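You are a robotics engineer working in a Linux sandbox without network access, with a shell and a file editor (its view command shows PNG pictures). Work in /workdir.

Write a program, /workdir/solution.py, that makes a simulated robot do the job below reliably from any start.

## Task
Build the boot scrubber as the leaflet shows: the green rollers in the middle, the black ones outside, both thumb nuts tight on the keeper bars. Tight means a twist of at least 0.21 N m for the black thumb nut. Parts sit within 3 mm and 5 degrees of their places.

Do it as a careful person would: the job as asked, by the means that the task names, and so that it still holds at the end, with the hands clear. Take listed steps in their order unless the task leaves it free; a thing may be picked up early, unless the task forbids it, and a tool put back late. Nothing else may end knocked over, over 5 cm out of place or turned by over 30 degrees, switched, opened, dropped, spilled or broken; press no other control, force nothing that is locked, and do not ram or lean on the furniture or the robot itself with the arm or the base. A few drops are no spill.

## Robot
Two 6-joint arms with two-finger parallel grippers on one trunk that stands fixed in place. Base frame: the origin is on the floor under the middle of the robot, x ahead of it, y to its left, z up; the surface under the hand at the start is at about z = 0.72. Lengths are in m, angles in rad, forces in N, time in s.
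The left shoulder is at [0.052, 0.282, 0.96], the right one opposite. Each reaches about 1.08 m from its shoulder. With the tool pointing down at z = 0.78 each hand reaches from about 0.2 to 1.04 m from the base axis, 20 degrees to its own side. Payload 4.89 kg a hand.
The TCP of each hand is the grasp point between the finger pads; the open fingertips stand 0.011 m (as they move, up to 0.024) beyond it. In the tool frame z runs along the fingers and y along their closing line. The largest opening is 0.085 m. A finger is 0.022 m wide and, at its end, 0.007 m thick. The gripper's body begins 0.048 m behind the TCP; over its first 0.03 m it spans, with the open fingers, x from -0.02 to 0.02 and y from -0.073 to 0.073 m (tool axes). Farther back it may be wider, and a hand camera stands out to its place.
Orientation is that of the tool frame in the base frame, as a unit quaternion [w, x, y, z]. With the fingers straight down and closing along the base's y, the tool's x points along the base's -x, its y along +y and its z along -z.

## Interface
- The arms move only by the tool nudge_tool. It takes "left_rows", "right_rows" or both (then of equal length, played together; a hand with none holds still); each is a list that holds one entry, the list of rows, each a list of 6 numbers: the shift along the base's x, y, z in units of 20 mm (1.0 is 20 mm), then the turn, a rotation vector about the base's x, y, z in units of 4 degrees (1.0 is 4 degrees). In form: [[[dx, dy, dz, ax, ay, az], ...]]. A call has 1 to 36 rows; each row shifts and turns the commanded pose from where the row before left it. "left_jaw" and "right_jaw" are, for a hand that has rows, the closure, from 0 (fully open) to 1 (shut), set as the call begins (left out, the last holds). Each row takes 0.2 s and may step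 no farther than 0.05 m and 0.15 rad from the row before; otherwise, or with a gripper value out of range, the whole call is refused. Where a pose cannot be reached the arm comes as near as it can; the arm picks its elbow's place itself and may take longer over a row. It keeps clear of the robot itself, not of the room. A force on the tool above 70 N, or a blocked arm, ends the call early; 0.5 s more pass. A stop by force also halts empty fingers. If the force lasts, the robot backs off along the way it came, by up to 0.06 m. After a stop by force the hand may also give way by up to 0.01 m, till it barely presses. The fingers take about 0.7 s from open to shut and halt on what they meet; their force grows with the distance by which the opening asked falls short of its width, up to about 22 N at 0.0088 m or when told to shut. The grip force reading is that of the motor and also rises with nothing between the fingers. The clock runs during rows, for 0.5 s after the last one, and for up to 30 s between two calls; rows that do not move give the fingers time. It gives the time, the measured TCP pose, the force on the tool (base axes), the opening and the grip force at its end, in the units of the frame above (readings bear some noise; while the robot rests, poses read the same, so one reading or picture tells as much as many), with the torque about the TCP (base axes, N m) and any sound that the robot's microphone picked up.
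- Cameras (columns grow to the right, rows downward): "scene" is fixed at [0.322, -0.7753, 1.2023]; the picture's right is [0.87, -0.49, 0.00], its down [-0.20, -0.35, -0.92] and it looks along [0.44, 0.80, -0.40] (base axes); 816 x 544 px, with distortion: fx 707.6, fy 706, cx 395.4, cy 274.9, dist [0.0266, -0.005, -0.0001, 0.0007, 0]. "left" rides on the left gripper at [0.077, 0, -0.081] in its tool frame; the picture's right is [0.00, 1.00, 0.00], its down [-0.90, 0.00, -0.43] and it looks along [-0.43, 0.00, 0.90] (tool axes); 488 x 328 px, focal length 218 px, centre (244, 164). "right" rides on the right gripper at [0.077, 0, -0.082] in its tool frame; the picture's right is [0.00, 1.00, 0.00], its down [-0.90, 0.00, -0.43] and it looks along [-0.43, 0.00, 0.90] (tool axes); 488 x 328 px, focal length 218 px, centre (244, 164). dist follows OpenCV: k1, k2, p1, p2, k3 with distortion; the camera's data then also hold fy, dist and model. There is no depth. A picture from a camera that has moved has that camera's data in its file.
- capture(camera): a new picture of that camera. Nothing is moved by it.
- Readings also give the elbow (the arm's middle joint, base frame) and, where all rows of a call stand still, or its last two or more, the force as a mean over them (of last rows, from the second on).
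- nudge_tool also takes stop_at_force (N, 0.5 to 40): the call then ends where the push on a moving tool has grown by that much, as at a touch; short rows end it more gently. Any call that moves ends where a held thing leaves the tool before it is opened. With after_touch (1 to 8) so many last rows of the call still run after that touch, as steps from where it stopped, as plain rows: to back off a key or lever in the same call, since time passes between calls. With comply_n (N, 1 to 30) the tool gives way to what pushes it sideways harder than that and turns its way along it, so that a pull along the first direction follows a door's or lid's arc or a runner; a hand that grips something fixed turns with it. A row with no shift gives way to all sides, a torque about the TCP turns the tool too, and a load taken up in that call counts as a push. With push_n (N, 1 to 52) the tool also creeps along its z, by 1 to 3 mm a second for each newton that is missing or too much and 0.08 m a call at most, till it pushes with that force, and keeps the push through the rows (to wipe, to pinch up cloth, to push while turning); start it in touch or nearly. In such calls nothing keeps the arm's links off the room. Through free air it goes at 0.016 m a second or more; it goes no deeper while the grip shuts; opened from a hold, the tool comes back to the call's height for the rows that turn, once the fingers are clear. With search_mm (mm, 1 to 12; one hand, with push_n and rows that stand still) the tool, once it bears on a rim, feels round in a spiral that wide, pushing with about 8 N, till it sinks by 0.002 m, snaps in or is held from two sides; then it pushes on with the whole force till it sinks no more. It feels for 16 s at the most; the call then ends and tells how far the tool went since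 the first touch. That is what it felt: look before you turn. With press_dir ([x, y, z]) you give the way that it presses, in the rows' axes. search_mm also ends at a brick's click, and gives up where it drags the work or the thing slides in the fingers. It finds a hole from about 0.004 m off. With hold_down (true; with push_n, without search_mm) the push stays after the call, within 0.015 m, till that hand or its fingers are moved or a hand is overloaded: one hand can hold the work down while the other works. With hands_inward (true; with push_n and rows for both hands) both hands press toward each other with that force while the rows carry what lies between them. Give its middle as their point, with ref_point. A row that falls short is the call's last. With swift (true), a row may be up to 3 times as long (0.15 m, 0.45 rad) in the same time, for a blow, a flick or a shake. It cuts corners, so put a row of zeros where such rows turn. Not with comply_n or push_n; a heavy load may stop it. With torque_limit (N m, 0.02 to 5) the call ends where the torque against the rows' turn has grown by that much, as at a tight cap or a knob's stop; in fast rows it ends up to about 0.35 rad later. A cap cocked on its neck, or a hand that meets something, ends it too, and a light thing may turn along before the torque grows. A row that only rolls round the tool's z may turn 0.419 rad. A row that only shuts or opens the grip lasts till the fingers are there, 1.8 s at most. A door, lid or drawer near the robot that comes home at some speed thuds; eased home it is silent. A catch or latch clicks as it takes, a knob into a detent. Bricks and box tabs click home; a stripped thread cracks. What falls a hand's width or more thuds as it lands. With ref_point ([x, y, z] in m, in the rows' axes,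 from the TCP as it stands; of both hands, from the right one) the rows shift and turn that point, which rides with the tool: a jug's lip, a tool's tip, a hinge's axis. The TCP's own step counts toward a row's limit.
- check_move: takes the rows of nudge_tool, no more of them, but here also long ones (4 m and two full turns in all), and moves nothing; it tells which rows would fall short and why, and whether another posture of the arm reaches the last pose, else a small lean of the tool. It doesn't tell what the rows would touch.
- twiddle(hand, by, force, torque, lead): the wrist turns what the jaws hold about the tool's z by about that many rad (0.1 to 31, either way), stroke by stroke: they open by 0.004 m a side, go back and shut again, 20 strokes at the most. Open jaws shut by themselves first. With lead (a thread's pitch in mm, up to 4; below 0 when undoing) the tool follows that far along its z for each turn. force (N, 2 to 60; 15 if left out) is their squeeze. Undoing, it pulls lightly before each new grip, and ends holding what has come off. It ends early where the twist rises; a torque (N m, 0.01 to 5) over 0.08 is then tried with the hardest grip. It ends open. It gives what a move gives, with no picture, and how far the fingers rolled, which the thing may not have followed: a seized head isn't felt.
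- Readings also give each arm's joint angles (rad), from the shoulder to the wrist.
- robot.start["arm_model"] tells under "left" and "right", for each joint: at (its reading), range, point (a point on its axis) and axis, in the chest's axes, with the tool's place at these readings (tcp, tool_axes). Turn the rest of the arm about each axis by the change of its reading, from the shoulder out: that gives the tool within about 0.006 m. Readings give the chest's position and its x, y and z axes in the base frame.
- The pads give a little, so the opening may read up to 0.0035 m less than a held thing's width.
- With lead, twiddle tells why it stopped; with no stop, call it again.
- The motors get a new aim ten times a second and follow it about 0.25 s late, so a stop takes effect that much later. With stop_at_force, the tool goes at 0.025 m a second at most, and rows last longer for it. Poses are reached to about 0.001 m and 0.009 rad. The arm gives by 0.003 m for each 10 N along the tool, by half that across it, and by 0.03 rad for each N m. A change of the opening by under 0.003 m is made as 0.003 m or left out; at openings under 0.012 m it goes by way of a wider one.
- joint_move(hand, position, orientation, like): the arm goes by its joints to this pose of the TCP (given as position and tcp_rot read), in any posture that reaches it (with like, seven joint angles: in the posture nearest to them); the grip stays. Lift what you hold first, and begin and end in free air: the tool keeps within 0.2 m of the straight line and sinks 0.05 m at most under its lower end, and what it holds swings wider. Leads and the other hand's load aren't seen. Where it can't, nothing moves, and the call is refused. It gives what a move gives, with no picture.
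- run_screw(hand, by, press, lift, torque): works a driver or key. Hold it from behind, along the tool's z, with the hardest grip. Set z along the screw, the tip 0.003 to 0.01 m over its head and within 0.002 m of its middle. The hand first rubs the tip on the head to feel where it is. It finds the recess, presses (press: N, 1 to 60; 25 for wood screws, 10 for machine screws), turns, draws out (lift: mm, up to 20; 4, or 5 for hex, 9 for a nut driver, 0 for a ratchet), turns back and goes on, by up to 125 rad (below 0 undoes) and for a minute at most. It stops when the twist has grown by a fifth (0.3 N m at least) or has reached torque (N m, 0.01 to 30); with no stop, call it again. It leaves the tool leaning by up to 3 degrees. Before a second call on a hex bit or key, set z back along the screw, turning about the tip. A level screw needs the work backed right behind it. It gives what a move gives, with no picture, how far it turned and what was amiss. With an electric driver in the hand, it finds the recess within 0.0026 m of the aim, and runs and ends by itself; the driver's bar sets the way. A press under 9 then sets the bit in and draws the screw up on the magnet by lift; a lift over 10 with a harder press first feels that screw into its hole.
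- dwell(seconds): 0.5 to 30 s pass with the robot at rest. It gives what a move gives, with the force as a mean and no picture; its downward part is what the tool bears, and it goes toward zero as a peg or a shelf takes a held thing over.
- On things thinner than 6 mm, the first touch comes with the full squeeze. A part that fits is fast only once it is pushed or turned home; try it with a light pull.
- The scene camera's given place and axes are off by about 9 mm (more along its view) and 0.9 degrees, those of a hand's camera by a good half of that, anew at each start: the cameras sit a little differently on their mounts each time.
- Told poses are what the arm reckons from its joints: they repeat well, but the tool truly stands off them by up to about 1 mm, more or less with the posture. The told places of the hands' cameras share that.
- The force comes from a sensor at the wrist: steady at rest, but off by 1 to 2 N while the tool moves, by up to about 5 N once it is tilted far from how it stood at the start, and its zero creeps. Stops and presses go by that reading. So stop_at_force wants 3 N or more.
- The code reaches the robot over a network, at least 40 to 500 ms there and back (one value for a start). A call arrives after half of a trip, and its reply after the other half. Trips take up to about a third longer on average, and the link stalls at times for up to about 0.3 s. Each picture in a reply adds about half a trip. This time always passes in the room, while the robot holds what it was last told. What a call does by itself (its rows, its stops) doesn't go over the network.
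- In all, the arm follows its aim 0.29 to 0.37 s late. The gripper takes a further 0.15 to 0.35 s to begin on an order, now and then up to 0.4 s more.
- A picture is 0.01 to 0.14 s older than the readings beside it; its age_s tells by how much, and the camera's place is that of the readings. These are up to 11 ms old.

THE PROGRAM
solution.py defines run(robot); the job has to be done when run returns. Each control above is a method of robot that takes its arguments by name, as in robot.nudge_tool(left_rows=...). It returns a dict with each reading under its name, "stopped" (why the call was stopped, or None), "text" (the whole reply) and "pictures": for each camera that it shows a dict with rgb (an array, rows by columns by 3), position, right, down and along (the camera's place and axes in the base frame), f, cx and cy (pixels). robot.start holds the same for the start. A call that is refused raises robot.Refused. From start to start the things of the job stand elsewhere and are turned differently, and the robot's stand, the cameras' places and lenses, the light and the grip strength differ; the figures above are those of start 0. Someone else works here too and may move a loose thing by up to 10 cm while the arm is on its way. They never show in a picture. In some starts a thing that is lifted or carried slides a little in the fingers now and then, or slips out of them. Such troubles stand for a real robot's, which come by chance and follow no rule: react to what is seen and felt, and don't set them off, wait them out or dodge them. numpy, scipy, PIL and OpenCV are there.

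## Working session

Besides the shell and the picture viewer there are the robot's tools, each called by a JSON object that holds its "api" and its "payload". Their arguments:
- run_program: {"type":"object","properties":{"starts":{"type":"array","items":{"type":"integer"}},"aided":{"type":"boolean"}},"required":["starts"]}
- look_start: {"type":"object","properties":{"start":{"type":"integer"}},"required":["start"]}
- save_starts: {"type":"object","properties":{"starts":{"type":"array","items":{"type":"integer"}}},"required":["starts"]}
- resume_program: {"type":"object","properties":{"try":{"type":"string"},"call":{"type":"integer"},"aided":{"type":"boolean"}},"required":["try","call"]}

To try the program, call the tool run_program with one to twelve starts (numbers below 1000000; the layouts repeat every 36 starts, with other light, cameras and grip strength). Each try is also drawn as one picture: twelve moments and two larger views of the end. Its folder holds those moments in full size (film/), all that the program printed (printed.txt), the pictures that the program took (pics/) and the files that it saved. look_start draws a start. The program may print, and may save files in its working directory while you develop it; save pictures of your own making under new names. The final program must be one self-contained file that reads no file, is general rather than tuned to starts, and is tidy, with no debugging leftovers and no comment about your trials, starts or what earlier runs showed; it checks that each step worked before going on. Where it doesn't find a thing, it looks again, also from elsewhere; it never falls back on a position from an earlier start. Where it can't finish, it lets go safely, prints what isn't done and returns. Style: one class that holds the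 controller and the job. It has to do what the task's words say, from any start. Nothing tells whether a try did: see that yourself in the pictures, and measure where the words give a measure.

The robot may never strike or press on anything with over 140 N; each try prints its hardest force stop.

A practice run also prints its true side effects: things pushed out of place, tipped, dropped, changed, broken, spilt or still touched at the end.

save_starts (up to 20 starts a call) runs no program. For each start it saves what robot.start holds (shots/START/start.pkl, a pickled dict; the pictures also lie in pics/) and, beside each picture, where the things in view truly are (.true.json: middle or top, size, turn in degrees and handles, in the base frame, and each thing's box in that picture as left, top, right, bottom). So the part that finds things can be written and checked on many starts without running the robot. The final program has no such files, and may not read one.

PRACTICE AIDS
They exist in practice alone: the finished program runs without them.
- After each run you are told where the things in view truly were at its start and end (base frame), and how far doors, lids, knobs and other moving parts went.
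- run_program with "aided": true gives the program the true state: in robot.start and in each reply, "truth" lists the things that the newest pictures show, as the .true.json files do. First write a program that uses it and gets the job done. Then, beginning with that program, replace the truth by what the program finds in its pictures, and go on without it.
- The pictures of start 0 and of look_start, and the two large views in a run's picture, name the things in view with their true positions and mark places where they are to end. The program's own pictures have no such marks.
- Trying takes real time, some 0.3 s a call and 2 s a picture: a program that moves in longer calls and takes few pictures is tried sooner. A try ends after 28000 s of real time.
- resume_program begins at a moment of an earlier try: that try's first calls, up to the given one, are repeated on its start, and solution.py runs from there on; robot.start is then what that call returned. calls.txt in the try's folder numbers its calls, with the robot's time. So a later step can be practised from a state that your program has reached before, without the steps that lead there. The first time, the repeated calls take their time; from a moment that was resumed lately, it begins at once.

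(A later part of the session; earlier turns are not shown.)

```bash
cd /workdir && head -c 29000 src/d_job.py
```

```text
# ----------------------------------------------------------------------------- the job

PARKED = {"right": shift(0.45, -0.31, 1.03) @ DOWN, "left": shift(0.45, 0.31, 1.03) @ DOWN}
THREAD_LENGTH = 6 * MM          # that a nut runs down, after sliding onto its stud
LEAST_TWIST = 0.21              # N m, for a tight nut
AIMED_TWIST = 0.30


class ScrubberBuilder:
    """Controls the robot and takes it through the leaflet's steps."""

    def __init__(self, robot):
        self.robot = robot
        self.state = robot.start
        chest = np.array(self.state["chest position"])
        self.arms = {h: arm_geometry(self.state["arm_model"][h], chest) for h in HANDS}
        self.told_mounts = {h: inv(self.tool(h)) @ self.told_camera(self.state["pictures"][h])
                            for h in HANDS}
        self.mounts = dict(self.told_mounts)    # the cameras' poses in the tools' axes
        self.woods = {h: np.array([170.0, 142.0, 115.0]) for h in HANDS}
        self.kit = None
        self.kits = {}                          # the kit's pose as each calibrated hand has it
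        self.hand = None                        # the one at work; the other is parked
        self.held = None
        self.loose = []
        self.leaflet = None
        self.cloth = []
        self.fitted = set()
        self.twists = {}

    # ---- readings and plain moves

    def tool(self, hand=None):
        hand = hand or self.hand
        w, x, y, z = self.state[hand + "_tcp_rot"]
        pose = shift(*self.state[hand + "_position"])
        pose[:3, :3] = Rotation.from_quat([x, y, z, w]).as_matrix()
        return pose

    def opening(self, hand=None):
        return self.state[(hand or self.hand) + "_gripper_width"]

    def play(self, rows, opening=None, **options):
        """Plays rows on the working hand and returns why they were stopped, if they were."""
        if opening is not None:
            options[self.hand + "_jaw"] = float(np.clip(1 - opening / FULL_OPENING, 0, 1))
        for first in range(0, len(rows), 36):
            options[self.hand + "_rows"] = [np.asarray(rows[first:first + 36], float).tolist()]
            self.state = self.robot.nudge_tool(**options)
            if self.state["stopped"]:
                return self.state["stopped"]
        return None

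    def move(self, goal, step=0.035, turn_step=0.12, **options):
        poses = way(self.arms[self.hand], self.tool(), goal, step, turn_step)
        rows = [np.r_[(b[:3, 3] - a[:3, 3]) / 0.02,
                      cv2.Rodrigues(b[:3, :3] @ a[:3, :3].T)[0].ravel() / (4 * DEG)]
                for a, b in zip(poses, poses[1:])]
        return self.play(rows, **options)

    def go(self, goal, **options):
        """A move through free air, which has to arrive."""
        stopped = self.move(goal, **options)
        if stopped or norm(self.tool()[:3, 3] - goal[:3, 3]) > 8 * MM:
            raise Trouble(f"the {self.hand} hand did not arrive: {stopped}")
        self.check_hold()

    def go_exactly(self, goal):
        for _ in range(4):
            miss = inv(self.tool()) @ goal
            if norm(miss[:3, 3]) < 0.35 * MM and norm(cv2.Rodrigues(miss[:3, :3])[0]) < 0.004:
                return
            self.go(goal, step=0.015)

    def set_opening(self, opening):
        self.play([np.zeros(6)], opening)

    def check_hold(self):
        if self.held and self.opening() < self.held.width - 5 * MM:
            kind, self.held = self.held.kind, None
            raise Trouble(f"the {kind} slipped out of the fingers")

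    # ---- keeping clear

    def obstacles(self, but=None):
        """Two lists of (pose, solids): what things lie on, and everything else."""
        others = [(self.kit, FRAME + CLEATS + CRADLES + WALLS + self.cloth),
                  (self.kit @ shift(0.19, 0, -0.012) @ turn(y=LEAFLET_LEAN)
                   if self.leaflet is None else self.leaflet, [LEAFLET])]
        others += [(self.kit @ PLACES[name][1], KINDS[PLACES[name][0]].solids)
                   for name in self.fitted]
        others += [(part.pose, KINDS[part.kind].solids) for part in self.loose if part is not but]
        return [(self.kit, [BOARD, BENCH])], others

    def reach_cost(self, hand, tool):
        stand = posture(self.arms[hand], tool)
        if stand.spare < 14 * MM or abs(stand.roll) > 2.8:
            return math.inf
        lean = math.acos(np.clip(-tool[2, 2], -1, 1))
        return ((lean / (20 * DEG)) ** 2 + max(0, 2 - stand.spare / 0.02)
                + 0.2 * abs(stand.roll) + 3 * max(0, abs(stand.roll) - 2.3))

    def room_cost(self, hand, option, obstacles, wanted):
        """What it costs that hand and arm have less than the wanted room around them."""
        ground, others = obstacles
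        links = posture(self.arms[hand], option.tool).links
        if clearance(ground + others, links, LINK_RADII) < 0:
            return math.inf
        points = moved(option.tool, hand_skin(round(option.opening / MM)))
        gaps = np.array([clearance(ground, points) * 1.5, clearance(others, points)])
        if gaps.min() < wanted / 4 - 2 * MM:
            return math.inf
        return 8 * (np.maximum(1 - gaps / wanted, 0) ** 2).sum()

    def cheapest(self, hand, options, obstacles, wanted=4 * MM, limit=math.inf):
        """The option with the least cost, once reach and room are counted in."""
        best = NO_OPTION._replace(cost=limit)
        rated = [o._replace(cost=o.cost + self.reach_cost(hand, o.tool)) for o in options
                 if o.tool[2, 2] < -0.45 and o.cost < limit]
        for option in sorted(rated, key=lambda o: o.cost):
            if option.cost >= best.cost:
                break
            cost = option.cost + self.room_cost(hand, option, obstacles, wanted)
            if cost < best.cost:
                best = option._replace(cost=cost)
        return best if best.tool is not None else NO_OPTION

    def travel(self, goal, opening=None):
        """Goes to a pose by the lowest route that keeps hand, arm and load clear."""
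        arm, start = self.arms[self.hand], self.tool()
        ground, others = self.obstacles()
        points = [hand_skin(round(width / MM)) for width in {self.opening(), opening or 0} if width]
        if self.held:
            points += [moved(self.held.pose, skin(body, 12 * MM))
                       for body in KINDS[self.held.kind].solids]
        points = np.vstack(points or [hand_skin(0)])

        def room(pose):
            stand = posture(arm, pose)
            return min(clearance(ground + others, moved(pose, points)), stand.spare * 4,
                       clearance(others, stand.links, LINK_RADII) + 15 * MM, 15 * MM)

        def raised(pose, height):
            return shift(z=max(0, self.kit[2, 3] + height - pose[2, 3])) @ pose

        enough = min(room(start), room(goal)) - 1 * MM
        best = (-math.inf, None)
        for height in (0, 0.10, 0.125, 0.16, 0.21, 0.28):
            stops = [start, raised(start, height), raised(goal, height), goal]
            legs = [(a, b) for a, b in zip(stops, stops[1:]) if not np.allclose(a, b)]
            least = min((room(pose) for a, b in legs for pose in way(arm, a, b, 0.015, 0.12)),
                        default=enough)
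            if least > best[0]:
                best = (least, legs)
            if least >= enough:
                break
        if best[0] < min(enough, 0) - 2 * MM:
            raise Trouble(f"no clear way for the {self.hand} hand")
        for _, stop in best[1]:
            self.go(stop, opening=opening, step=0.025 if self.held else 0.035)

    def use(self, hand):
        """Sets this hand to work, after parking the other one."""
        if hand != self.hand:
            for other in HANDS:
                if other != hand and norm((self.tool(other) - PARKED[other])[:3, 3]) > 0.02:
                    self.hand = other
                    self.travel(PARKED[other], FULL_OPENING)
            self.hand = hand
        self.kit = self.kits.get(hand, self.kit)

    def withdraw(self, length):
        """Draws the tool straight back."""
        self.move(self.tool() @ shift(z=-length), step=0.012)

    # ---- pictures

    @staticmethod
    def told_camera(picture):
        pose = shift(*picture["position"])
        axes = np.array([picture["right"], picture["down"], picture["along"]]).T
        pose[:3, :3] = Rotation.from_matrix(axes).as_matrix()
        return pose

    def make_view(self, hand, picture):
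        tool = self.told_camera(picture) @ inv(self.told_mounts[hand])
        tool[:3, 3] = self.state[hand + "_position"]
        view = SimpleNamespace(
            rgb=cv2.GaussianBlur(np.asarray(picture["rgb"], np.float32), (0, 0), 0.7) + 4,
            tool=tool, camera=tool @ self.mounts[hand], focal=picture["f"],
            centre=np.array([picture["cx"], picture["cy"]]) - 0.5)
        hidden = cover(view, tool, finger_solids(self.opening(hand)) + [KNUCKLES],
                       3 if hand in self.kits else 14)
        if self.leaflet is not None:
            hidden |= cover(view, self.leaflet, [LEAFLET_PRINT])
        view.free = (~hidden).astype(np.float32)
        if self.kit is not None:
            wood = is_wood(view.rgb) & cover(view, self.kit, [BOARD]) & ~hidden
            if wood.sum() > 1500:
                self.woods[hand] = np.median(view.rgb[wood], axis=0)
        view.features, view.masks = colour_maps(view.rgb, self.woods[hand])
        return view

    def look(self, hand=None):
        hand = hand or self.hand
        self.state = self.robot.dwell(seconds=0.5)
        return self.make_view(hand, self.robot.capture(camera=hand)["pictures"][hand])

    def viewpoints(self, hand, target, slants, span, yaws, angles):
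        """Tool poses from which the camera sees the target from `span` away, one for each
        slant (a horizontal vector, in radians off straight down), and their cost. The target
        shows at one of `angles` off the tool's z. Far targets are seen from nearer the arm."""
        outward = (target - self.arms[hand].shoulder) * (1, 1, 0)
        obstacles = self.obstacles()
        best = (math.inf, None)
        for extra in np.arange(0, 41, 8) * DEG:
            chosen = []
            for slant in slants:
                slant = slant + outward / norm(outward) * extra
                sight = turn(*np.cross(slant, UP))[:3, :3] @ -UP
                options = []
                for yaw, angle in itertools.product(yaws, angles):
                    level = turn(z=yaw) @ DOWN
                    ray = level[:3, :3] @ (-math.sin(angle * DEG), 0, math.cos(angle * DEG))
                    tool = turn(*swing(ray, sight)) @ level
                    tool[:3, 3] = target - span * sight - tool[:3, :3] @ self.mounts[hand][:3, 3]
                    options.append(Option(0, tool, FULL_OPENING))
                chosen.append(self.cheapest(hand, options, obstacles, 25 * MM))
            cost = np.mean([option.cost for option in chosen]) + extra / (8 * DEG)
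            if cost < best[0]:
                best = (cost, [option.tool for option in chosen])
        return best

    def look_at(self, target, slants, span, yaws, angles=(0, 14, 27), hands=None):
        """Pictures of a target, taken by the hand that is best placed for them."""
        plans = [(self.viewpoints(hand, target, slants, span, yaws, angles), hand)
                 for hand in hands or self.kits]
        (_, tools), hand = min(plans, key=lambda plan: plan[0][0] + 0.7 * (plan[1] != self.hand))
        views = []
        for tool in tools or []:
            self.use(hand)
            self.travel(tool, FULL_OPENING)
            views.append(self.look())
        return views

    def look_closely(self, kind, pose):
        """Pictures of a part from several sides; a long part lies across them."""
        along = (self.kit if kind == "thumb nut" else pose)[:3, 0]
        yaw = math.atan2(along[1], along[0])
        if kind == "thumb nut":
            azimuths, slant, span, yaws = (0, 120, 240), 20, 0.17, range(0, 360, 45)
        else:
            azimuths, slant, span, yaws = (90, 270), 13, 0.22, (90, 270)
        slants = [turn(z=yaw + a * DEG)[:3, 0] * slant * DEG for a in azimuths]
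        views = self.look_at(pose[:3, 3], slants, span, [yaw + a * DEG for a in yaws])
        if not views:
            raise Trouble(f"no hand can look at the {kind}")
        return views

    # ---- finding the kit

    def spot_kit(self, views):
        """The rough pose of the board, from the wood around the grey frame."""
        cell, origin = 5 * MM, shift(0.2, -0.8, BENCH_Z + BOARD_THICKNESS)
        chart = plan_view(views, [is_wood(view.rgb).astype(np.float32) for view in views],
                          origin, (220, 340), cell)
        patches = [(-0.19, 0.17, -0.41, 0.41, -0.5), (-0.155, 0.135, -0.375, 0.375, 1.0),
                   (-0.11, 0.11, -0.25, 0.25, 0.0), (-0.1, 0.1, -0.1, 0.1, -0.5)]
        for pose, _ in matches(chart, origin, patches, np.arange(-70, 71, 2) * DEG, 0.9, cell):
            return pose
        return None

    def find_kit(self):
        views = [self.make_view(hand, self.state["pictures"][hand]) for hand in HANDS]
        self.kit = self.spot_kit(views)
        for yaw in (0, 50, -50):
            for hand in HANDS:
                if self.kit is None:
                    self.hand = hand
                    here = self.tool()[:3, 3]
                    self.go(shift(here[0], here[1], 1.18) @ turn(z=yaw * DEG) @ DOWN)
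                    views.append(self.look())
                    self.kit = self.spot_kit(views)
        self.hand = None
        if self.kit is None:
            raise Trouble("the kit's board is not to be seen")

    def calibrate(self, hand):
        """Finds the kit's pose, and how the hand's camera sits, from views of the frame."""
        ahead, left = self.kit[:3, 0], self.kit[:3, 1]
        yaw = math.atan2(ahead[1], ahead[0])
        near = -1 if hand == "right" else 1
        stations = [(0, 0, 14 * ahead, 0.27), (0, 90, 14 * left, 0.24), (0, 0, 34 * ahead, 0.22),
                    (-0.09 * near, 0, 14 * ahead, 0.19), (0, -90, -14 * left, 0.24),
                    (0, 90 * -near, 34 * -near * left, 0.22), (0.09 * near, 0, 14 * ahead, 0.19)]
        if self.viewpoints(hand, self.kit[:3, 3], [14 * DEG * ahead], 0.27, [yaw], [14])[0] > 8:
            return
        views = [view for y, spin, slant, span in stations for view in self.look_at(
            moved(self.kit, (0, y, 0.02)), [slant * DEG], span, [yaw + spin * DEG], [14], [hand])]

        def kit(change):
            return self.kit @ shift(*change[6:9]) @ turn(z=change[9])

        sights = [(view, FRAME_MARKS, lambda c, view=view: inv(view.camera @ nudge(c)) @ kit(c))
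                  for view in views]
        spread = [4 * MM] * 3 + [0.5 * DEG] * 3 + [6 * MM, 6 * MM, 1 * MM, 1.5 * DEG]
        fit = max((fit_edges(sights, spread, (reach, reach, 8, 5, 3, 2, 2))
                   for reach in (10, 16, 22)), key=lambda fit: fit.match)
        self.debug("calib", hand, fit=fit, views=views)
        if len(views) > 3 and fit.match > 0.6:
            self.mounts[hand] = self.mounts[hand] @ nudge(fit.change)
            self.kit = self.kits[hand] = kit(fit.change)

    def follow_kit(self, views):
        """Corrects the kit's pose by what these views show of the frame and its fitted bars."""
        marks = list(FLOOR_MARKS)
        for s, name in zip(SIDES, ("right keeper bar", "left keeper bar")):
            if name in self.fitted:
                marks += [mark._replace(pieces=[moved(PLACES[name][1], p) for p in mark.pieces])
                          for mark in KINDS["keeper bar"].marks]
            else:
                marks += wall_marks(s)
        for name in self.fitted:
            if "roller" in name:
                views = [masked(v, cover(v, self.kit @ PLACES[name][1], [BRUSH])) for v in views]
        pose, fit = fit_pose(views, marks, self.kit, (1, 1, 0.5, 0, 0, 0.15))
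        self.debug("follow", fit=fit, views=views, marks=marks, pose=pose)
        if fit.match > 0.45:
            self.kit = self.kits[self.hand] = pose
        return fit.match > 0.45

    # ---- finding the parts

    def chart(self, views, colour, height):
        """A map of the bench at this height above the board, and the map's origin."""
        origin = self.kit @ shift(-0.21, -0.61, height)
        return plan_view(views, [view.masks[colour] for view in views], origin, (280, 610)), origin

    def find_bystanders(self, views):
        """Finds the leaflet, whose pictures look like parts, and any cloth on the bench."""
        chart, origin = self.chart(views, "white", -BOARD_THICKNESS)
        chart[:170] = np.minimum(chart[:170], 0)
        patches = [(-0.03, 0.014, -0.24, 0.24, -1.0), (0, 0.014, -0.21, 0.21, 1.0)]
        for foot, score in matches(chart, origin, patches, np.arange(-24, 25) * DEG, 0.8):
            self.leaflet = foot @ turn(y=LEAFLET_LEAN)
            self.debug("leaflet", pose=foot, score=score)
            break
        chart, origin = self.chart(views, "blue", 0.01)
        blue = cv2.morphologyEx(np.uint8(chart > 0), cv2.MORPH_OPEN, np.ones((5, 5), np.uint8))
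        self.cloth = []
        for column, row, columns, rows, area in cv2.connectedComponentsWithStats(blue)[2][1:]:
            if area > 500:
                x, y = ((inv(self.kit) @ origin)[:2, 3] + (row * CELL, column * CELL)) / MM
                x1, y1 = x + rows * CELL / MM, y + columns * CELL / MM
                self.cloth += [solid((x + inset, x1 - inset), (y + inset, y1 - inset), (-12, top))
                               for inset, top in ((15, 25), (32, 140))]

    def spot_parts(self, views):
        """The loose parts that these views show, the long ones first."""
        if self.leaflet is not None:
            views = [masked(view, cover(view, self.leaflet, [LEAFLET_PRINT])) for view in views]
        known = [(PLACES[name][0], self.kit @ PLACES[name][1]) for name in self.fitted]
        parts = []
        for name, kind in KINDS.items():
            alike = [(pose, KINDS[other].solids) for other, pose
                     in known + [(part.kind, part.pose) for part in parts]
                     if KINDS[other].colour == kind.colour]
            rest = views
            for pose, solids in alike:
                rest = [masked(view, cover(view, pose, solids, 3)) for view in rest]
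            x, y = np.array(kind.outline) / 2
            patches = [(-x - 0.008, x + 0.008, -y - 0.008, y + 0.008, -0.5), (-x, x, -y, y, 1.0)]
            angles = np.arange(0, 180, 4 if x > y else 45) * DEG
            chart, origin = self.chart(rest, kind.colour, kind.height)
            for pose, score in itertools.islice(matches(chart, origin, patches, angles, 0.6), 4):
                better, fit = fit_pose(views, kind.marks, pose, (5, 5, 8, 0, 4, 3), (8, 6, 4, 3, 2))
                parts.append(SimpleNamespace(kind=name, score=score, match=fit.match,
                                             pose=better if fit.match > 0.35 else pose))
        return parts

    def survey(self):
        """Looks over the bench from above and lists the loose parts."""
        ahead = self.kit[:3, 0]
        yaw = math.atan2(ahead[1], ahead[0])
        views = []
        for s in sorted(SIDES, reverse=self.hand == "left"):
            for x, y, slant, span in ((0, 0.29, 15, 0.44), (0.12, 0.17, 12, 0.37)):
                views += self.look_at(moved(self.kit, (x, s * y, 0)), [slant * DEG * ahead], span,
                                      [yaw], [15])
        if self.leaflet is None:
            self.find_bystanders(views)
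        self.loose = self.spot_parts(views)
        self.debug("survey", views=views)

    def measure(self, kind, pose, views):
        """The pose of a part that was spotted, and how well it matches the pictures."""
        marks = KINDS[kind].marks
        spread = (4, 4, 5, 15, 15, 0) if kind == "thumb nut" else (6, 4, 5, 15, 4, 3)
        tries = [fit_pose(views, marks, pose @ attitude, spread, (7, 5, 3))
                 for attitude in attitudes(kind)]
        tries.sort(key=lambda result: -result[1].match)
        pose, fit = max((fit_pose(views, marks, start, spread, (3, 2, 2)) for start, _ in tries[:5]),
                        key=lambda result: result[1].match)
        return tidied(kind, pose, self.kit[:3, 0]), fit

    def inspect(self, part):
        """Looks closely at a listed part and its neighbours. Returns it as measured, or None
        if it is not there."""
        for _ in range(3):
            kind, aim = part.kind, part.pose[:3, 3]
            views = self.look_closely(kind, part.pose)
            near = [p for p in self.spot_parts(views) if norm(p.pose[:3, 3] - aim) < 0.13]
            self.loose = near + [p for p in self.loose if norm(p.pose[:3, 3] - aim) > 0.12]
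            alike = [p for p in near if p.kind == kind]
            if not alike:
                return None
            part = max(alike, key=lambda p: p.score - 4 * norm(p.pose[:3, 3] - aim))
            if norm((part.pose[:3, 3] - aim)[:2]) < 30 * MM:
                break
        level = shift(*part.pose[:3, 3]) @ turn(z=math.atan2(part.pose[1, 0], part.pose[0, 0]))
        part.pose, fit = self.measure(kind, level, views)
        share = colour_share(views, KINDS[kind], part.pose)
        self.debug("inspect", kind, fit=fit, share=share, pose=part.pose, views=views, level=level)
        if fit.match > 0.4 and share > 0.5:
            return part
        self.loose = [p for p in self.loose if p is not part]
        return None

    def search(self, kind):
        """Looks for a kind of part from many places, until it shows."""
        ahead = self.kit[:3, 0]
        yaws = math.atan2(ahead[1], ahead[0]) + np.arange(-90, 91, 45) * DEG
        for y, x in itertools.product((0, -0.2, 0.2, -0.42, 0.42), (0.12, -0.08)):
            views = self.look_at(moved(self.kit, (x, y, 0)), [0 * ahead], 0.3, yaws, [14])
            for part in self.spot_parts(views) if views else []:
                if part.kind == kind:
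                    part = self.inspect(part)
                    if part:
                        return part
        return None

    def find(self, kind):
        """A loose part of this kind, measured closely."""
        for fresh in (False, True):
            if fresh:
                self.survey()
            for _ in range(5):
                listed = [part for part in self.loose if part.kind == kind]
                if listed:
                    hand = self.tool()[:3, 3]
                    part = self.inspect(max(
                        listed, key=lambda p: min(p.score, 1.1) - 0.3 * norm(p.pose[:3, 3] - hand)))
                    if part:
                        return part
        part = self.search(kind)
        if part is None:
            raise Trouble(f"no loose {kind} is to be seen")
        return part

    # ---- taking and putting

    def best_put(self, hand, grip, goals, obstacles, limit=math.inf):
        """The cheapest way to let go of a part at one of the goals (cost, pose, note)."""
        return self.cheapest(hand, [
            Option(cost + extra_cost, pose @ grip.pose, grip.width + extra, (pose, note))
            for cost, pose, note in goals for extra, extra_cost in ((9 * MM, 0), (5 * MM, 1))],
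            obstacles, limit=limit)

    def plan(self, part, choices, goals):
        """The hand, the grip, and the tool's poses to take a part and to put it at a goal."""
        obstacles = self.obstacles(but=part)
        best = SimpleNamespace(cost=math.inf)
        turned = [part.pose @ spin for spin in spins(part.kind)]
        for grip in sorted(choices, key=lambda grip: grip.cost):
            for hand in self.kits:
                cost = grip.cost + 0.5 * (hand != self.hand)
                take = self.cheapest(hand, [
                    Option(extra_cost, pose @ grip.pose, grip.width + extra) for pose in turned
                    for extra, extra_cost in ((16 * MM, 0), (10 * MM, 0.7), (5 * MM, 3))],
                    obstacles, limit=best.cost - cost)
                if take.tool is not None:
                    put = self.best_put(hand, grip, goals, obstacles, best.cost - cost - take.cost)
                    if put.tool is not None:
                        best = SimpleNamespace(cost=cost + take.cost + put.cost, hand=hand,
                                               grip=grip, take=take, put=put)
        return best

    def seats(self, part):
        """The open places for a part, as goals. Far slots go first, while there is room."""
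        goals = []
        for name, (kind, place) in PLACES.items():
            if kind == part.kind and name not in self.fitted:
                pose = self.kit @ shift(z=THREAD_LENGTH * (kind == "thumb nut")) @ place
                cost = 3 * norm(pose[:2, 3] - part.pose[:2, 3])
                if name.startswith("near") and name.replace("near", "far") not in self.fitted:
                    cost += 6
                goals += [(cost, pose @ spin, name) for spin in spins(kind)]
        return goals

    def free_spots(self, kind, origin, but=None):
        """The resting spots that have room for a part, as goals."""
        _, others = self.obstacles(but)
        points = np.vstack([skin(body, 10 * MM) for body in KINDS[kind].solids[:1]])
        goals = []
        for cost, spot in resting_spots(kind):
            pose = self.kit @ spot
            room = clearance(others, moved(pose, points))
            if room > 8 * MM:
                rolls = spins(kind) if "roller" in kind else [turn()]
                cost += 3 * norm(pose[:2, 3] - origin[:2]) + max(0, 3 - room / (12 * MM))
                goals += [(cost, pose @ roll, None) for roll in rolls]
        return goals

    def take(self, part, plan):
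        """Takes a part, after a last look that it still lies where it was measured."""
        kind, tool = KINDS[part.kind], plan.take.tool
        self.use(plan.hand)
        self.travel(tool @ shift(z=-0.055), plan.take.opening)
        view = self.look()
        pose, fit = fit_pose([view], kind.marks, part.pose, (1.5, 1.5, 0.5, 0.5, 0.3, 0.5))
        share = colour_share([view], kind, pose)
        self.debug("pre", part.kind, fit=fit, share=share, pose=pose, views=[view], plan=plan)
        if fit.match < 0.3 or share < 0.5 or norm(fit.change[:3]) > 4 * MM:
            raise Trouble(f"the {part.kind} no longer lies where it was")
        tool = pose @ inv(part.pose) @ tool
        self.go(tool @ shift(z=-0.04))
        self.move(tool, step=4 * MM, stop_at_force=6)
        if norm(self.tool()[:3, 3] - tool[:3, 3]) > 3.5 * MM:
            raise Trouble(f"the fingers met something on their way to the {part.kind}")
        self.set_opening(0)
        if abs(self.opening() - plan.grip.width) > 3.5 * MM:
            self.set_opening(plan.take.opening)
            raise Trouble(f"the fingers did not close on the {part.kind}")
        self.held = SimpleNamespace(kind=part.kind, width=plan.grip.width, pose=inv(plan.grip.pose))
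        self.loose = [other for other in self.loose if other is not part]
        if self.move(shift(z=0.045) @ self.tool(), step=5 * MM, stop_at_force=15):
            raise Trouble(f"the {part.kind} is caught on something")
        self.check_hold()

    def measure_held(self, view):
        """Corrects the held part's pose in the tool's axes. The fingers leave it only the
        freedom to slide and turn between them."""
        kind = KINDS[self.held.kind]
        free = (4, 0.4, 2, 0.2, 2, 0.2)
        start = view.tool @ self.held.pose
        pose, fit = fit_pose([view], kind.marks, start, free)
        self.debug("held", self.held.kind, fit=fit, pose=pose, views=[view])
        if fit.match < 0.35:
            return False
        self.held.pose = inv(view.tool) @ pose
        return True

    def let_go(self, opening):
        self.set_opening(opening)
        self.held = None
        self.withdraw(0.055)

    def lay_down(self, put):
        """Lays the held part on the board."""
        pose, _ = put.note
        kind = self.held.kind
        self.travel(shift(z=0.035) @ put.tool)
        self.measure_held(self.look())
        tool = pose @ inv(self.held.pose)
        self.go(shift(z=0.012) @ tool)
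        self.move(shift(z=-0.006) @ tool, step=2 * MM, stop_at_force=4)
        self.let_go(put.opening)
        self.loose.append(SimpleNamespace(kind=kind, pose=pose, score=2.0))

    def seat(self, put):
        """Lowers the held part into its place and lets go of it."""
        goal, name = put.note
        kind, place = self.held.kind, inv(self.kit) @ goal
        entry, hover = {"keeper bar": (0.03, 0.036), "thumb nut": (0.012, 0.02)}.get(
            kind, (0.016, 0.04))
        for _ in range(3):
            tool = self.kit @ place @ inv(self.held.pose)
            aside = tool[:3, 0] * (1, 1, 0) * 0.03
            if kind == "keeper bar":
  
```

```bash
cd /workdir && tail -c +28700 src/d_job.py; cat devrun.py; cat mk.sh; cat solution.py
```

```text
@ goal
        entry, hover = {"keeper bar": (0.03, 0.036), "thumb nut": (0.012, 0.02)}.get(
            kind, (0.016, 0.04))
        for _ in range(3):
            tool = self.kit @ place @ inv(self.held.pose)
            aside = tool[:3, 0] * (1, 1, 0) * 0.03
            if kind == "keeper bar":
                aside += self.kit[:3, 1] * math.copysign(0.04, place[1, 3])
            self.travel(shift(*(aside + hover * UP)) @ tool)
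            view = self.look()
            if not self.measure_held(view):
                raise Trouble(f"the {kind} is not seen as it should lie in the fingers")
            self.follow_kit([masked(view, cover(view, view.tool @ self.held.pose,
                                                KINDS[kind].solids, 4))])
            tool = self.kit @ place @ inv(self.held.pose)
            self.go(shift(z=hover) @ tool, step=0.015)
            self.go_exactly(shift(z=entry) @ tool)
            self.debug("entry", name)
            if self.insert(kind, tool):
                self.debug("seated", name)
                self.let_go(put.opening)
                return name
            self.go(shift(z=hover) @ self.tool(), step=0.01)
        raise Trouble(f"the {name} does not go into its place")

    def insert(self, kind, tool):
        """Lowers the tool to this pose, feeling for the way in if the part stops short."""
        def height():
            return self.tool()[2, 3] - tool[2, 3]

        stopped = self.move(shift(z=-3 * MM) @ tool, step=1.5 * MM, stop_at_force=5)
        self.debug("insert", kind, height=height(), stopped=stopped)
        if height() > 2.2 * MM:
            self.play([np.zeros(6)] * 2, push_n=8, search_mm=4, press_dir=[0, 0, -1])
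            self.debug("search", kind, height=height(), stopped=self.state["stopped"])
        self.check_hold()
        return height() < 2.2 * MM

    # ---- checking and tightening

    def sits_well(self, name, views, rise=0.0):
        kind, place = PLACES[name]
        start = self.kit @ shift(z=rise) @ place
        pose, fit = fit_pose(views, KINDS[kind].marks, start, (2, 2, 2, 2, 2, 2))
        share = colour_share(views, KINDS[kind], pose)
        axis = 2 if kind == "thumb nut" else 0
        angle = angle_between(pose[:3, axis], start[:3, axis])
        self.debug("sits", name, fit=fit, share=share, pose=pose, views=views, angle=angle)
        return (fit.match > 0.35 and share > 0.5 and norm(fit.change[:3]) < 2.8 * MM
                and angle < (5 if kind == "thumb nut" else 1.6) * DEG)

    def check_place(self, name):
        kind, place = PLACES[name]
        views = self.look_closely(kind, self.kit @ place)
        self.follow_kit(views)
        return self.sits_well(name, views)

    def tighten(self, name):
        """Runs a nut down its stud until it is tight, and notes the twist that it bears."""
        nut = self.kit @ PLACES[name][1]
        grip = seating_grips("thumb nut")[0].pose
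        self.travel(shift(z=0.03) @ nut @ grip, 0.042)
        self.move(shift(z=THREAD_LENGTH) @ nut @ grip, step=4 * MM, stop_at_force=6)
        for _ in range(6):
            self.state = self.robot.twiddle(hand=self.hand, by=20, force=15, lead=1.0,
                                            torque=AIMED_TWIST)
            self.debug("twiddle", name, height=self.tool()[2, 3] - (nut @ grip)[2, 3])
            if self.state["stopped"]:
                break
        self.twists[name] = self.feel_twist()
        self.withdraw(0.055)

    def feel_twist(self):
        """Turns the nut on in short steps and returns the greatest twist that it bore."""
        self.state = self.robot.dwell(seconds=0.5)
        zero = self.state[self.hand + "_ft_torque"][2]
        self.set_opening(0)
        twists = []
        for _ in range(8):
            self.play([[0, 0, 0, 0, 0, -0.5], [0] * 6, [0] * 6])
            twists.append(self.state[self.hand + "_ft_torque"][2] - zero)
        self.debug("twist", twists=twists)
        self.set_opening(0.042)
        return max(twists)

    # ---- the steps

    def fit_one(self, kind):
        """Brings one part of this kind to a place, or else to where it lies handier."""
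        part = self.find(kind)
        tilt = angle_between(part.pose[:3, 2], UP)
        plan = SimpleNamespace(cost=math.inf)
        if tilt < {"thumb nut": 9, "keeper bar": 35}.get(kind, 90) * DEG:
            plan = self.plan(part, seating_grips(kind), self.seats(part))
        if plan.cost < math.inf:
            self.take(part, plan)
            name = self.seat(plan.put)
            self.fitted.add(name)
            if kind == "thumb nut":
                self.tighten(name)
            if not self.check_place(name):
                self.fitted.remove(name)
                raise Trouble(f"the {name} does not sit right")
            print(f"The {name} is in place.")
            return
        plan = self.plan(part, shifting_grips(kind), self.free_spots(kind, part.pose[:3, 3], part))
        if plan.cost == math.inf:
            part.score -= 0.5
            raise Trouble(f"no grip reaches the {kind}")
        self.take(part, plan)
        self.lay_down(plan.put)
        print(f"A {kind} was laid handier.")

    def recover(self):
        """Frees the working hand and lifts it clear."""
        if self.held:
            grip = Grip(0, inv(self.held.pose), self.held.width)
            put = self.best_put(self.hand, grip, self.free_spots(self.held.kind, self.tool()[:3, 3]),
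                                self.obstacles())
            self.lay_down(put)
        elif self.tool()[2, 3] < self.kit[2, 3] + 0.1:
            self.withdraw(0.05)

    def build(self):
        self.find_kit()
        for hand in HANDS:
            self.calibrate(hand)
        self.survey()
        for kind in KINDS:
            for _ in range(10):
                if all(name in self.fitted for name in PLACES if PLACES[name][0] == kind):
                    break
                try:
                    self.fit_one(kind)
                except Trouble as trouble:
                    print(f"Trying again: {trouble}.")
                    self.recover()
                    self.survey()
            else:
                raise Trouble(f"the {kind}s are not in place")

    def run(self):
        try:
            self.build()
        except Trouble as trouble:
            print(f"Not done: {trouble}.")
        if self.hand:
            self.travel(PARKED[self.hand], FULL_OPENING)

    def debug(self, *args, **kwargs):
        pass


def run(robot):
    ScrubberBuilder(robot).run()
import pickle,time,traceback,importlib,os
import numpy as np
import prog
from prog import *
np.set_printoptions(precision=1,suppress=True,linewidth=200,sign=' ')
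class Rec:
    def __init__(s,robot):
        s.robot=robot;s.start=robot.start;s.Refused=robot.Refused;s.n=0;s.truth=robot.start.get('truth');s.calls=[]
    def __getattr__(s,name):
        def f(**kw):
            r=getattr(s.robot,name)(**kw);s.n+=1
            if r.get('truth') is not None: s.truth=r['truth']
            s.calls.append((name,{k:v for k,v in kw.items() if 'rows' not in k},{k:v for k,v in r.items() if k not in('pictures','text')},r['text'][-400:] if r.get('stopped') else ''))
            return r
        return f
TN={'green roller':'green brush','black roller':'black brush','keeper bar':'keeper bar','thumb nut':'thumb nut'}
class Dev(ScrubberBuilder):
    def __init__(s,robot):
        s.events=[];s.log=open('log.txt','w',buffering=1);super().__init__(robot)
    def make_view(s,hand,picture):
        v=super().make_view(hand,picture)
        v.meta=dict(n=s.robot.n,hand=hand,tool=v.tool,camera=v.camera,opening=s.opening(hand),wood=s.woods[hand],truth=s.robot.truth,leaflet=s.leaflet,kit=s.kit)
        return v
    def true(s,kind,pose,fresh=False):
        if s.robot.start.get('truth') is None: return ''
        if fresh: s.robot.capture(camera=s.hand)
        kind=[k for k in TN if k in kind][0]
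        T=[t for t in s.robot.truth or [] if TN[kind] in t['name']]
        if not T: return 'no truth'
        c=moved(pose,[0,0,-.0025*(kind=='thumb nut')]);t=min(T,key=lambda t:norm(c-t['centre']))
        out=f"err{(c-t['centre'])*1000}"
        if kind!='thumb nut': out+=' dyaw %.1f'%((math.atan2(pose[1,0],pose[0,0])/DEG-t['yaw']+90*(kind=='keeper bar')+90)%180-90)
        if 'roller' not in kind: out+=' tilt %.0f/%s'%(angle_between(pose[:3,2],UP)/DEG,t['tilt'])
        return out
    def debug(s,tag,*a,**k):
        e=dict(k,tag=tag,a=a,n=s.robot.n,kit=s.kit,fitted=set(s.fitted))
        if 'views' in k: e['views']=[v.meta for v in k['views']]
        if 'plan' in k: e.pop('plan')
        e.pop('marks',None)
        if 'fit' in k: e['fit']=tuple(k['fit'])
        s.events.append(e)
        h=s.hand;o=f"{s.robot.n:3d} t{s.state['time_s']:.0f} {(h or '-')[0]} {tag} {' '.join(map(str,a))}"
        if 'fit' in k:
            f=k['fit'];o+=f" m{f.match:.2f} n{f.points:.0f} d{f.change[:3]*1000}{f.change[3:6]/DEG}"
            if tag=='calib': o+=f" kit{f.change[6:9]*1000} {f.change[9]/DEG:.2f} views {len(k['views'])}"
        for key in('share','score'):
            if key in k: o+=f" {key} {k[key]:.2f}"
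        if tag in('inspect','pre','held','sits'): o+=' '+s.true(a[0],k['pose'])
        if tag=='follow' and s.robot.truth:
            T=[t for t in s.robot.truth if t['name'].endswith('frame')]
            if T: o+=f" err{(k['pose'][:3,3]-T[0]['centre']+[0,0,.031])*1000} {math.atan2(k['pose'][1,0],k['pose'][0,0])/DEG:.2f}"
        if tag=='leaflet': o+=f" {(inv(s.kit)@k['pose'])[:2,3]*1000} {math.atan2(k['pose'][1,0],k['pose'][0,0])/DEG:.0f}"
        if tag=='pre':
            p=k['plan'];o+=f"\n      plan {p.cost:.1f} grip{p.grip.pose[:3,3]*1000} pitch{math.asin(p.grip.pose[0,2])/DEG:.0f} take c{p.take.cost:.1f} w{p.take.opening*1000:.0f} lean{math.acos(min(1,-p.take.tool[2,2]))/DEG:.0f} put c{p.put.cost:.1f} w{p.put.opening*1000:.0f} lean{math.acos(min(1,-p.put.tool[2,2]))/DEG:.0f} {p.put.note[1]}"
        if tag=='survey':
            o+=' '+'; '.join(f"{p.kind[:2]}{(inv(s.kit)@p.pose)[:3,3].round(3)*1000}s{p.score:.2f}m{p.match:.2f}".replace('. ',' ').replace('.]',']').replace('  ',' ') for p in s.loose)
        if 'height' in k: o+=f" h{k['height']*1000:.1f} F{s.state[h+'_contact_force']} T{s.state[h+'_ft_torque']} w{s.opening()*1000:.1f} g{s.state[h+'_gripper_force']} {(s.state['stopped'] or '')[:60]}"
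        if tag=='twiddle': o+=f" rolled {s.state.get('fingers rolled')}"
        if tag=='twist': o+=' '+' '.join('%.2f'%t for t in k['twists'])
        print(o,file=s.log)
def run(robot,cls=Dev):
    rec=Rec(robot);b=cls(rec)
    prog.print=lambda *a:print(f'{rec.n:3d} >>',*a,file=b.log)
    t=time.process_time()
    try: b.run()
    except Exception: traceback.print_exc(file=b.log);print('CRASH')
    print('cpu %.0f'%(time.process_time()-t),file=b.log)
    pickle.dump(dict(events=b.events,calls=rec.calls,mounts=b.mounts,start={k:v for k,v in robot.start.items() if k!='pictures'}),open('rec.pkl','wb'))
    print([l.strip()[:90] for l in open('log.txt') if '>>' in l and 'is in place' not in l][:8],len(b.fitted),{k[0]:round(v,2) for k,v in b.twists.items()})
cd /workdir && cat src/a_geometry.py src/b_vision.py src/c_grips.py src/d_job.py > prog.py
import sys; sys.path.insert(0,'/workdir')
import devrun
def run(robot): devrun.run(robot)
```

```bash
cd /workdir && cat runs/012_start0/log.txt | cut -c1-220; ls runs/012_start0 runs
```

```text
 22 t39 r calib right m0.94 n783 d[ 2.7 -1.9 -0.9][ 0.  -0.1 -0.7] kit[-2.1  4.6  0.9] -0.04 views 7
 44 t76 l calib left m0.95 n769 d[ 2.1 -3.  -2.4][-0.5 -0.2 -0. ] kit[-0.3 -0.1 -0.2] 0.04 views 7
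 57 t95 r leaflet  score 1.75 [234. -54.] -1
 57 t95 r survey  gr[ -0 228 21]s0.96m0.89; gr[ -0 -166  22]s0.94m0.85; bl[ -0 166 22]s0.85m0.84; bl[ -0 -228  20]s0.76m0.88; ke[  0 -290  7]s1.20m0.83; ke[-91 299  7]s1.12m0.81; th[ 94 369  9]s0.89m0.99
 63 t109 r inspect green roller m0.76 n129 d[ 0.3  0.1  0.2][-1.9  0.4  0. ] share 0.75 err[-0.1 -0.4  1.3] dyaw 0.1
 66 t116 r pre green roller m0.81 n78 d[ 0.4  0.2 -0.2][ 0.   0.1 -0.1] share 0.89 err[ 0.3 -0.2  1.1] dyaw -0.1
      plan 0.8 grip[-22.    0.   12.1] pitch0 take c0.0 w53 lean0 put c0.8 w46 lean0 far green roller
 75 t132 r held green roller m0.83 n77 d[ 0.7 -0.   0.5][-0.  -2.2  0.1] err[-0.2  0.7  1.6] dyaw 0.2
 75 t132 r follow  m0.96 n141 d[-0.2  0.2 -0.3][ 0.   0.   0.1] err[-0.3 -0.2  0.7] 0.02
 80 t138 r entry far green roller
 81 t142 r insert green roller h-0.3 F[0.3, 0.3, 1.0] T[-0.07, 0.02, -0.01] w36.4 g21.8 stopped in row 13 (right hand): the force on the tool change
 81 t142 r seated far green roller
 90 t165 l follow  m0.90 n267 d[ 0.4 -0.3 -0.1][ 0.  0. -0.] err[ 0.  -0.7  0.6] -0.00
 90 t165 l sits far green roller m0.76 n135 d[-0.8  0.2 -1. ][ 0.3  0.3 -0.2] share 0.81 err[-0.1 -0.6 -0.3] dyaw -0.2
 90 >> The far green roller is in place.
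 96 t178 l inspect green roller m0.82 n129 d[-0.  0.  0.][-2.3 -0.   0. ] share 0.75 err[-0.1 -0.7  0.4] dyaw 0.0
 99 t184 l pre green roller m0.81 n77 d[ 0.4  0.3 -0. ][ 0.   0.1  0. ] share 0.90 err[ 0.2 -0.5  0.4] dyaw 0.0
      plan 1.8 grip[-22.    0.   12.1] pitch0 take c0.0 w53 lean0 put c1.7 w46 lean18 near green roller
108 t201 l held green roller m0.78 n74 d[ 1.1  0.1  0.3][ 0.  -2.  -0.3] err[-0.4 -1.2  1.7] dyaw -1.2
108 t201 l follow  m0.97 n133 d[-0.6  0.2 -0.2][ 0.  0.  0.] err[-0.5 -0.5  0.4] 0.04
113 t207 l entry near green roller
114 t211 l insert green roller h0.0 F[-0.7, -0.5, 0.7] T[-0.01, -0.14, -0.01] w36.4 g22.5 stopped in row 13 (left hand): the force on the tool changed
114 t211 l seated near green roller
122 t227 l follow  m0.92 n285 d[-0.1 -0.1  0.4][ 0.   0.  -0.1] err[-0.6 -0.6  0.8] -0.02
122 t227 l sits near green roller m0.74 n129 d[ 0.4 -0.2 -0.9][ 0.  -0.   0.1] share 0.80 err[-0.4 -0.2 -0.1] dyaw 0.1
122 >> The near green roller is in place.
128 t240 l inspect black roller m0.82 n129 d[ 0.1  0.   0.2][ 3.9  0.1  0. ] share 0.73 err[ 0.1 -0.5  0.5] dyaw 0.0
132 t251 r pre black roller m0.81 n78 d[ 0.4  0.1  0. ][ 0.  -0.1 -0.1] share 0.88 err[ 0.5 -0.3  0.5] dyaw -0.0
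      plan 2.5 grip[-22.    0.   12.1] pitch0 take c0.1 w53 lean0 put c1.9 w42 lean0 far black roller
141 t268 r held black roller m0.81 n79 d[-0.2  0.   1.4][-0.  -0.7  0.2] err[ 0.3 -0.   1.8] dyaw 0.0
141 t268 r follow  m0.87 n99 d[ 0.1 -0.  -0. ][ 0.  0.  0.] err[-0.2 -0.2  0.6] 0.02
146 t274 r entry far black roller
147 t278 r insert black roller h-0.0 F[0.1, -0.9, 0.8] T[0.02, -0.01, 0.01] w36.8 g21.7 stopped in row 13 (right hand): the force on the tool change
147 t278 r seated far black roller
156 t297 l follow  m0.93 n222 d[ 0.3 -0.  -0.2][ 0.  0. -0.] err[-0.3 -0.6  0.6] -0.05
156 t297 l sits far black roller m0.73 n133 d[-0.1  0.1 -0.8][ 0.3  0.3  0.2] share 0.70 err[-0.4  0.2 -0.2] dyaw 0.1
156 >> The far black roller is in place.
163 t317 r inspect black roller m0.75 n129 d[-0.1  0.   0.3][ 3.9 -0.1 -0. ] share 0.68 err[-0.3 -0.3  1.2] dyaw -0.0
166 t323 r pre black roller m0.79 n78 d[ 0.4 -0.  -0.2][ 0.   0.2 -0. ] share 0.87 err[ 0.1 -0.3  1. ] dyaw -0.0
      plan 1.8 grip[-22.    0.   12.1] pitch0 take c0.0 w53 lean0 put c1.8 w46 lean18 near black roller
175 t340 r held black roller m0.57 n79 d[ 0.2 -0.   1.6][-0.  -0.1  0.1] err[-0.8  0.2  1.5] dyaw 0.1
175 t340 r follow  m0.85 n91 d[-0.7 -0.   0.2][ 0.  0. -0.] err[-0.9 -0.2  0.9] -0.00
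177 t343 r entry near black roller
178 t347 r insert black roller h0.6 F[0.4, 0.6, 1.7] T[-0.12, 0.1, -0.06] w36.4 g21.5 stopped in row 13 (right hand): the force on the tool change
178 t347 r seated near black roller
186 t359 r follow  m0.91 n192 d[ 0.4 -0.1 -0.1][ 0.  0.  0.] err[-0.5 -0.4  0.8] 0.02
186 t359 r sits near black roller m0.74 n134 d[-0.5 -0.5 -0.9][-0.1  0.1 -0.3] share 0.72 err[ 0.1  0.2 -0.1] dyaw -0.2
186 >> The near black roller is in place.
192 t372 r inspect keeper bar m0.87 n380 d[-1.   0.   0.2][-0.2  0.1  0. ] share 0.84 err[-1.6 -0.2  5.1] dyaw -0.0 tilt 2/0
195 t379 r pre keeper bar m0.85 n193 d[-1.1  0.4  0.2][-0.   0.3  0.1] share 0.86 err[-2.7  0.3  5.2] dyaw 0.0 tilt 2/0
      plan 0.6 grip[  0.    0.   20.8] pitch0 take c0.0 w36 lean2 put c0.6 w29 lean0 right keeper bar
202 t391 r held keeper bar m0.83 n128 d[ 2.7  0.1 -4.3][ 0.  -0.2 -0. ] err[-0.2 -0.2  0.9] dyaw -0.1 tilt 0/2
202 t391 r follow  m0.86 n70 d[ 0.5 -0.  -0.2][ 0.  0. -0.] err[ 0.  -0.4  0.6] 0.02
207 t397 r entry right keeper bar
208 t403 r insert keeper bar h0.9 F[0.1, -1.0, 1.1] T[0.13, -0.02, 0.0] w20.0 g21.6 stopped in row 23 (right hand): the force on the tool change
208 t403 r seated right keeper bar
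216 t419 r follow  m0.87 n428 d[ 0.  -0.6  1. ][ 0.   0.  -0.1] err[ 0.1 -1.   1.6] -0.08
216 t419 r sits right keeper bar m0.89 n381 d[-0.   0.1  0.9][-2.3  0.  -0.1] share 0.77 err[-0.1  0.1  2.4] dyaw -0.2 tilt 2/0
216 >> The right keeper bar is in place.
222 t426 r inspect keeper bar m0.93 n393 d[-0.  0.  0.][ 0.1  0.  -0. ] share 0.83 err[-0.2 -1.   3.3] dyaw 0.5 tilt 0/0
226 t437 l pre keeper bar m0.79 n194 d[-1.   0.5  0.2][-0.   0.3  0. ] share 0.87 err[-1.4 -0.8  3.5] dyaw 0.6 tilt 0/0
      plan 1.3 grip[  0.    0.   20.8] pitch0 take c0.1 w36 lean0 put c0.7 w29 lean0 left keeper bar
233 t449 l held keeper bar m0.83 n122 d[ 2.1 -0.2 -1.3][ 0.   0.4 -0. ] err[-0.6 -0.5  1.4] dyaw 0.1 tilt 0/1
233 t449 l follow  m0.85 n85 d[-0.1  0.1 -0.1][ 0.  0. -0.] err[-0.5 -0.5  0.5] -0.05
238 t455 l entry left keeper bar
239 t461 l insert keeper bar h0.6 F[-1.2, -0.1, 0.6] T[0.04, -0.23, 0.0] w20.0 g21.5 stopped in row 23 (left hand): the force on the tool changed
239 t461 l seated left keeper bar
247 t476 l follow  m0.89 n513 d[ 0.7  0.4  0.5][ 0.  0. -0.] err[ 0.2 -0.1  1. ] -0.09
247 t476 l sits left keeper bar m0.91 n381 d[-0.1 -0.   0.5][-2.2 -0.3  0. ] share 0.80 err[ 0.2 -0.2  1.5] dyaw -0.1 tilt 2/0
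247 >> The left keeper bar is in place.
256 t491 l inspect thumb nut m0.83 n150 d[ 0. -0.  0.][ 0.7 -1.9  0. ] share 0.89 err[ 0.1 -0.7  0.7] tilt 1/0
261 t502 l pre thumb nut m0.92 n37 d[ 0.   0.2  0.1][ 0. -0. -0.] share 0.90 err[ 0.1 -0.5  0.8] tilt 1/0
      plan 1.0 grip[  0.    0.   17.9] pitch0 take c0.2 w44 lean1 put c0.9 w37 lean0 left thumb nut
268 t515 l held thumb nut m0.93 n37 d[-0.2 -0.1  1.2][ 0.  -0.8 -0. ] err[-0.5 -0.1  1.4] tilt 1/1
268 t515 l follow  m0.76 n263 d[-0.6 -0.4 -0.2][ 0.  0.  0.] err[-0.4 -0.5  0.8] -0.08
273 t521 l entry left thumb nut
274 t524 l insert thumb nut h0.5 F[-0.3, 0.4, 0.0] T[-0.12, -0.04, 0.01] w27.6 g21.3 stopped in row 10 (left hand): the force on the tool changed
274 t524 l seated left thumb nut
279 t598 l twiddle left thumb nut h4.0 F[-0.6, -0.2, 0.7] T[0.03, -0.1, -0.03] w42.0 g0.1  rolled 18.675
280 t663 l twiddle left thumb nut h3.0 F[-0.1, -0.4, 0.4] T[0.07, -0.03, -0.03] w42.0 g0.1  rolled 15.708
281 t740 l twiddle left thumb nut h2.7 F[-0.8, -0.5, 0.6] T[0.09, -0.13, -0.03] w42.4 g0.0  rolled 9.582
282 t802 l twiddle left thumb nut h2.0 F[-0.2, 1.0, -0.3] T[-0.11, -0.06, -0.01] w41.6 g0.1  rolled 13.265
283 t880 l twiddle left thumb nut h1.6 F[-0.5, 0.0, -0.8] T[0.03, -0.08, -0.02] w41.6 g0.0  rolled 10.402
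284 t960 l twiddle left thumb nut h1.3 F[-0.1, -0.5, 0.3] T[0.07, -0.03, -0.02] w41.6 g0.1  rolled 12.531
294 t974 l twist  0.26 0.23 0.19 0.13 0.16 0.16 0.10 0.12
305 t995 l follow  m0.79 n826 d[ 0.5  0.2  0.1][ 0.   0.  -0.1] err[ 0.2 -0.3  0.9] -0.20
305 t995 l sits left thumb nut m0.86 n145 d[-0.4 -0.2 -0.1][-0.2  0.   0. ] share 0.60 err[ 0.2 -0.4  0.8] tilt 0/0
305 >> The left thumb nut is in place.
315 t1018 r inspect thumb nut m0.96 n144 d[ 0.   0.   0.1][-0.4 -0.1  0. ] share 0.82 err[-0.1 -0.3  1.4] tilt 1/0
318 t1024 r pre thumb nut m0.98 n39 d[-0.2 -0.2 -0. ][-0. -0.  0.] share 0.77 err[-0.3 -0.5  1.4] tilt 1/0
      plan 0.8 grip[  0.    0.   17.9] pitch0 take c0.0 w44 lean1 put c0.8 w37 lean0 right thumb nut
325 t1037 r held thumb nut m0.93 n37 d[ 0.1  0.  -0.4][-0.  -0.1  0. ] err[ 0.2  0.2  1.8] tilt 0/1
325 t1037 r follow  m0.78 n275 d[ 0.   0.5 -0.6][ 0.   0.  -0.2] err[ 0.1 -0.5  0.9] -0.24
330 t1043 r entry right thumb nut
331 t1046 r insert thumb nut h0.7 F[-1.3, -0.7, 0.6] T[0.24, -0.17, 0.01] w28.0 g21.7 stopped in row 10 (right hand): the force on the tool change
331 t1046 r seated right thumb nut
336 t1119 r twiddle right thumb nut h4.3 F[0.3, -0.6, 0.0] T[0.11, 0.05, 0.0] w41.6 g0.1  rolled 18.151
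337 t1184 r twiddle right thumb nut h2.9 F[-0.5, -0.9, 0.5] T[0.15, -0.08, 0.0] w41.6 g0.1  rolled 15.708
338 t1248 r twiddle right thumb nut h2.0 F[-0.3, -0.8, 0.3] T[0.13, -0.06, 0.0] w41.6 g0.0 the twist at the wrist rose to the torque asked for rolled 8.116
348 t1263 r twist  0.22 0.16 0.18 0.17 0.14 0.14 0.11 0.13
359 t1285 r follow  m0.77 n826 d[-0.3 -0.4  0.3][ 0.   0.  -0.1] err[-0.2 -0.9  1.3] -0.31
359 t1285 r sits right thumb nut m0.87 n144 d[ 0.3  0.5  0.1][-0.4  0.5  0. ] share 0.70 err[ 0.5 -0.4  1.3] tilt 1/0
359 >> The right thumb nut is in place.
cpu 19
runs:
003_start0
004_start0
005_start0
006_start0
007_start0
008_start0
009_start0
010_start15
010_start18
011_start0
012_start0

runs/012_start0:
calls.txt
film
film.png
log.txt
pics
printed.txt
rec.pkl
solution.py
```

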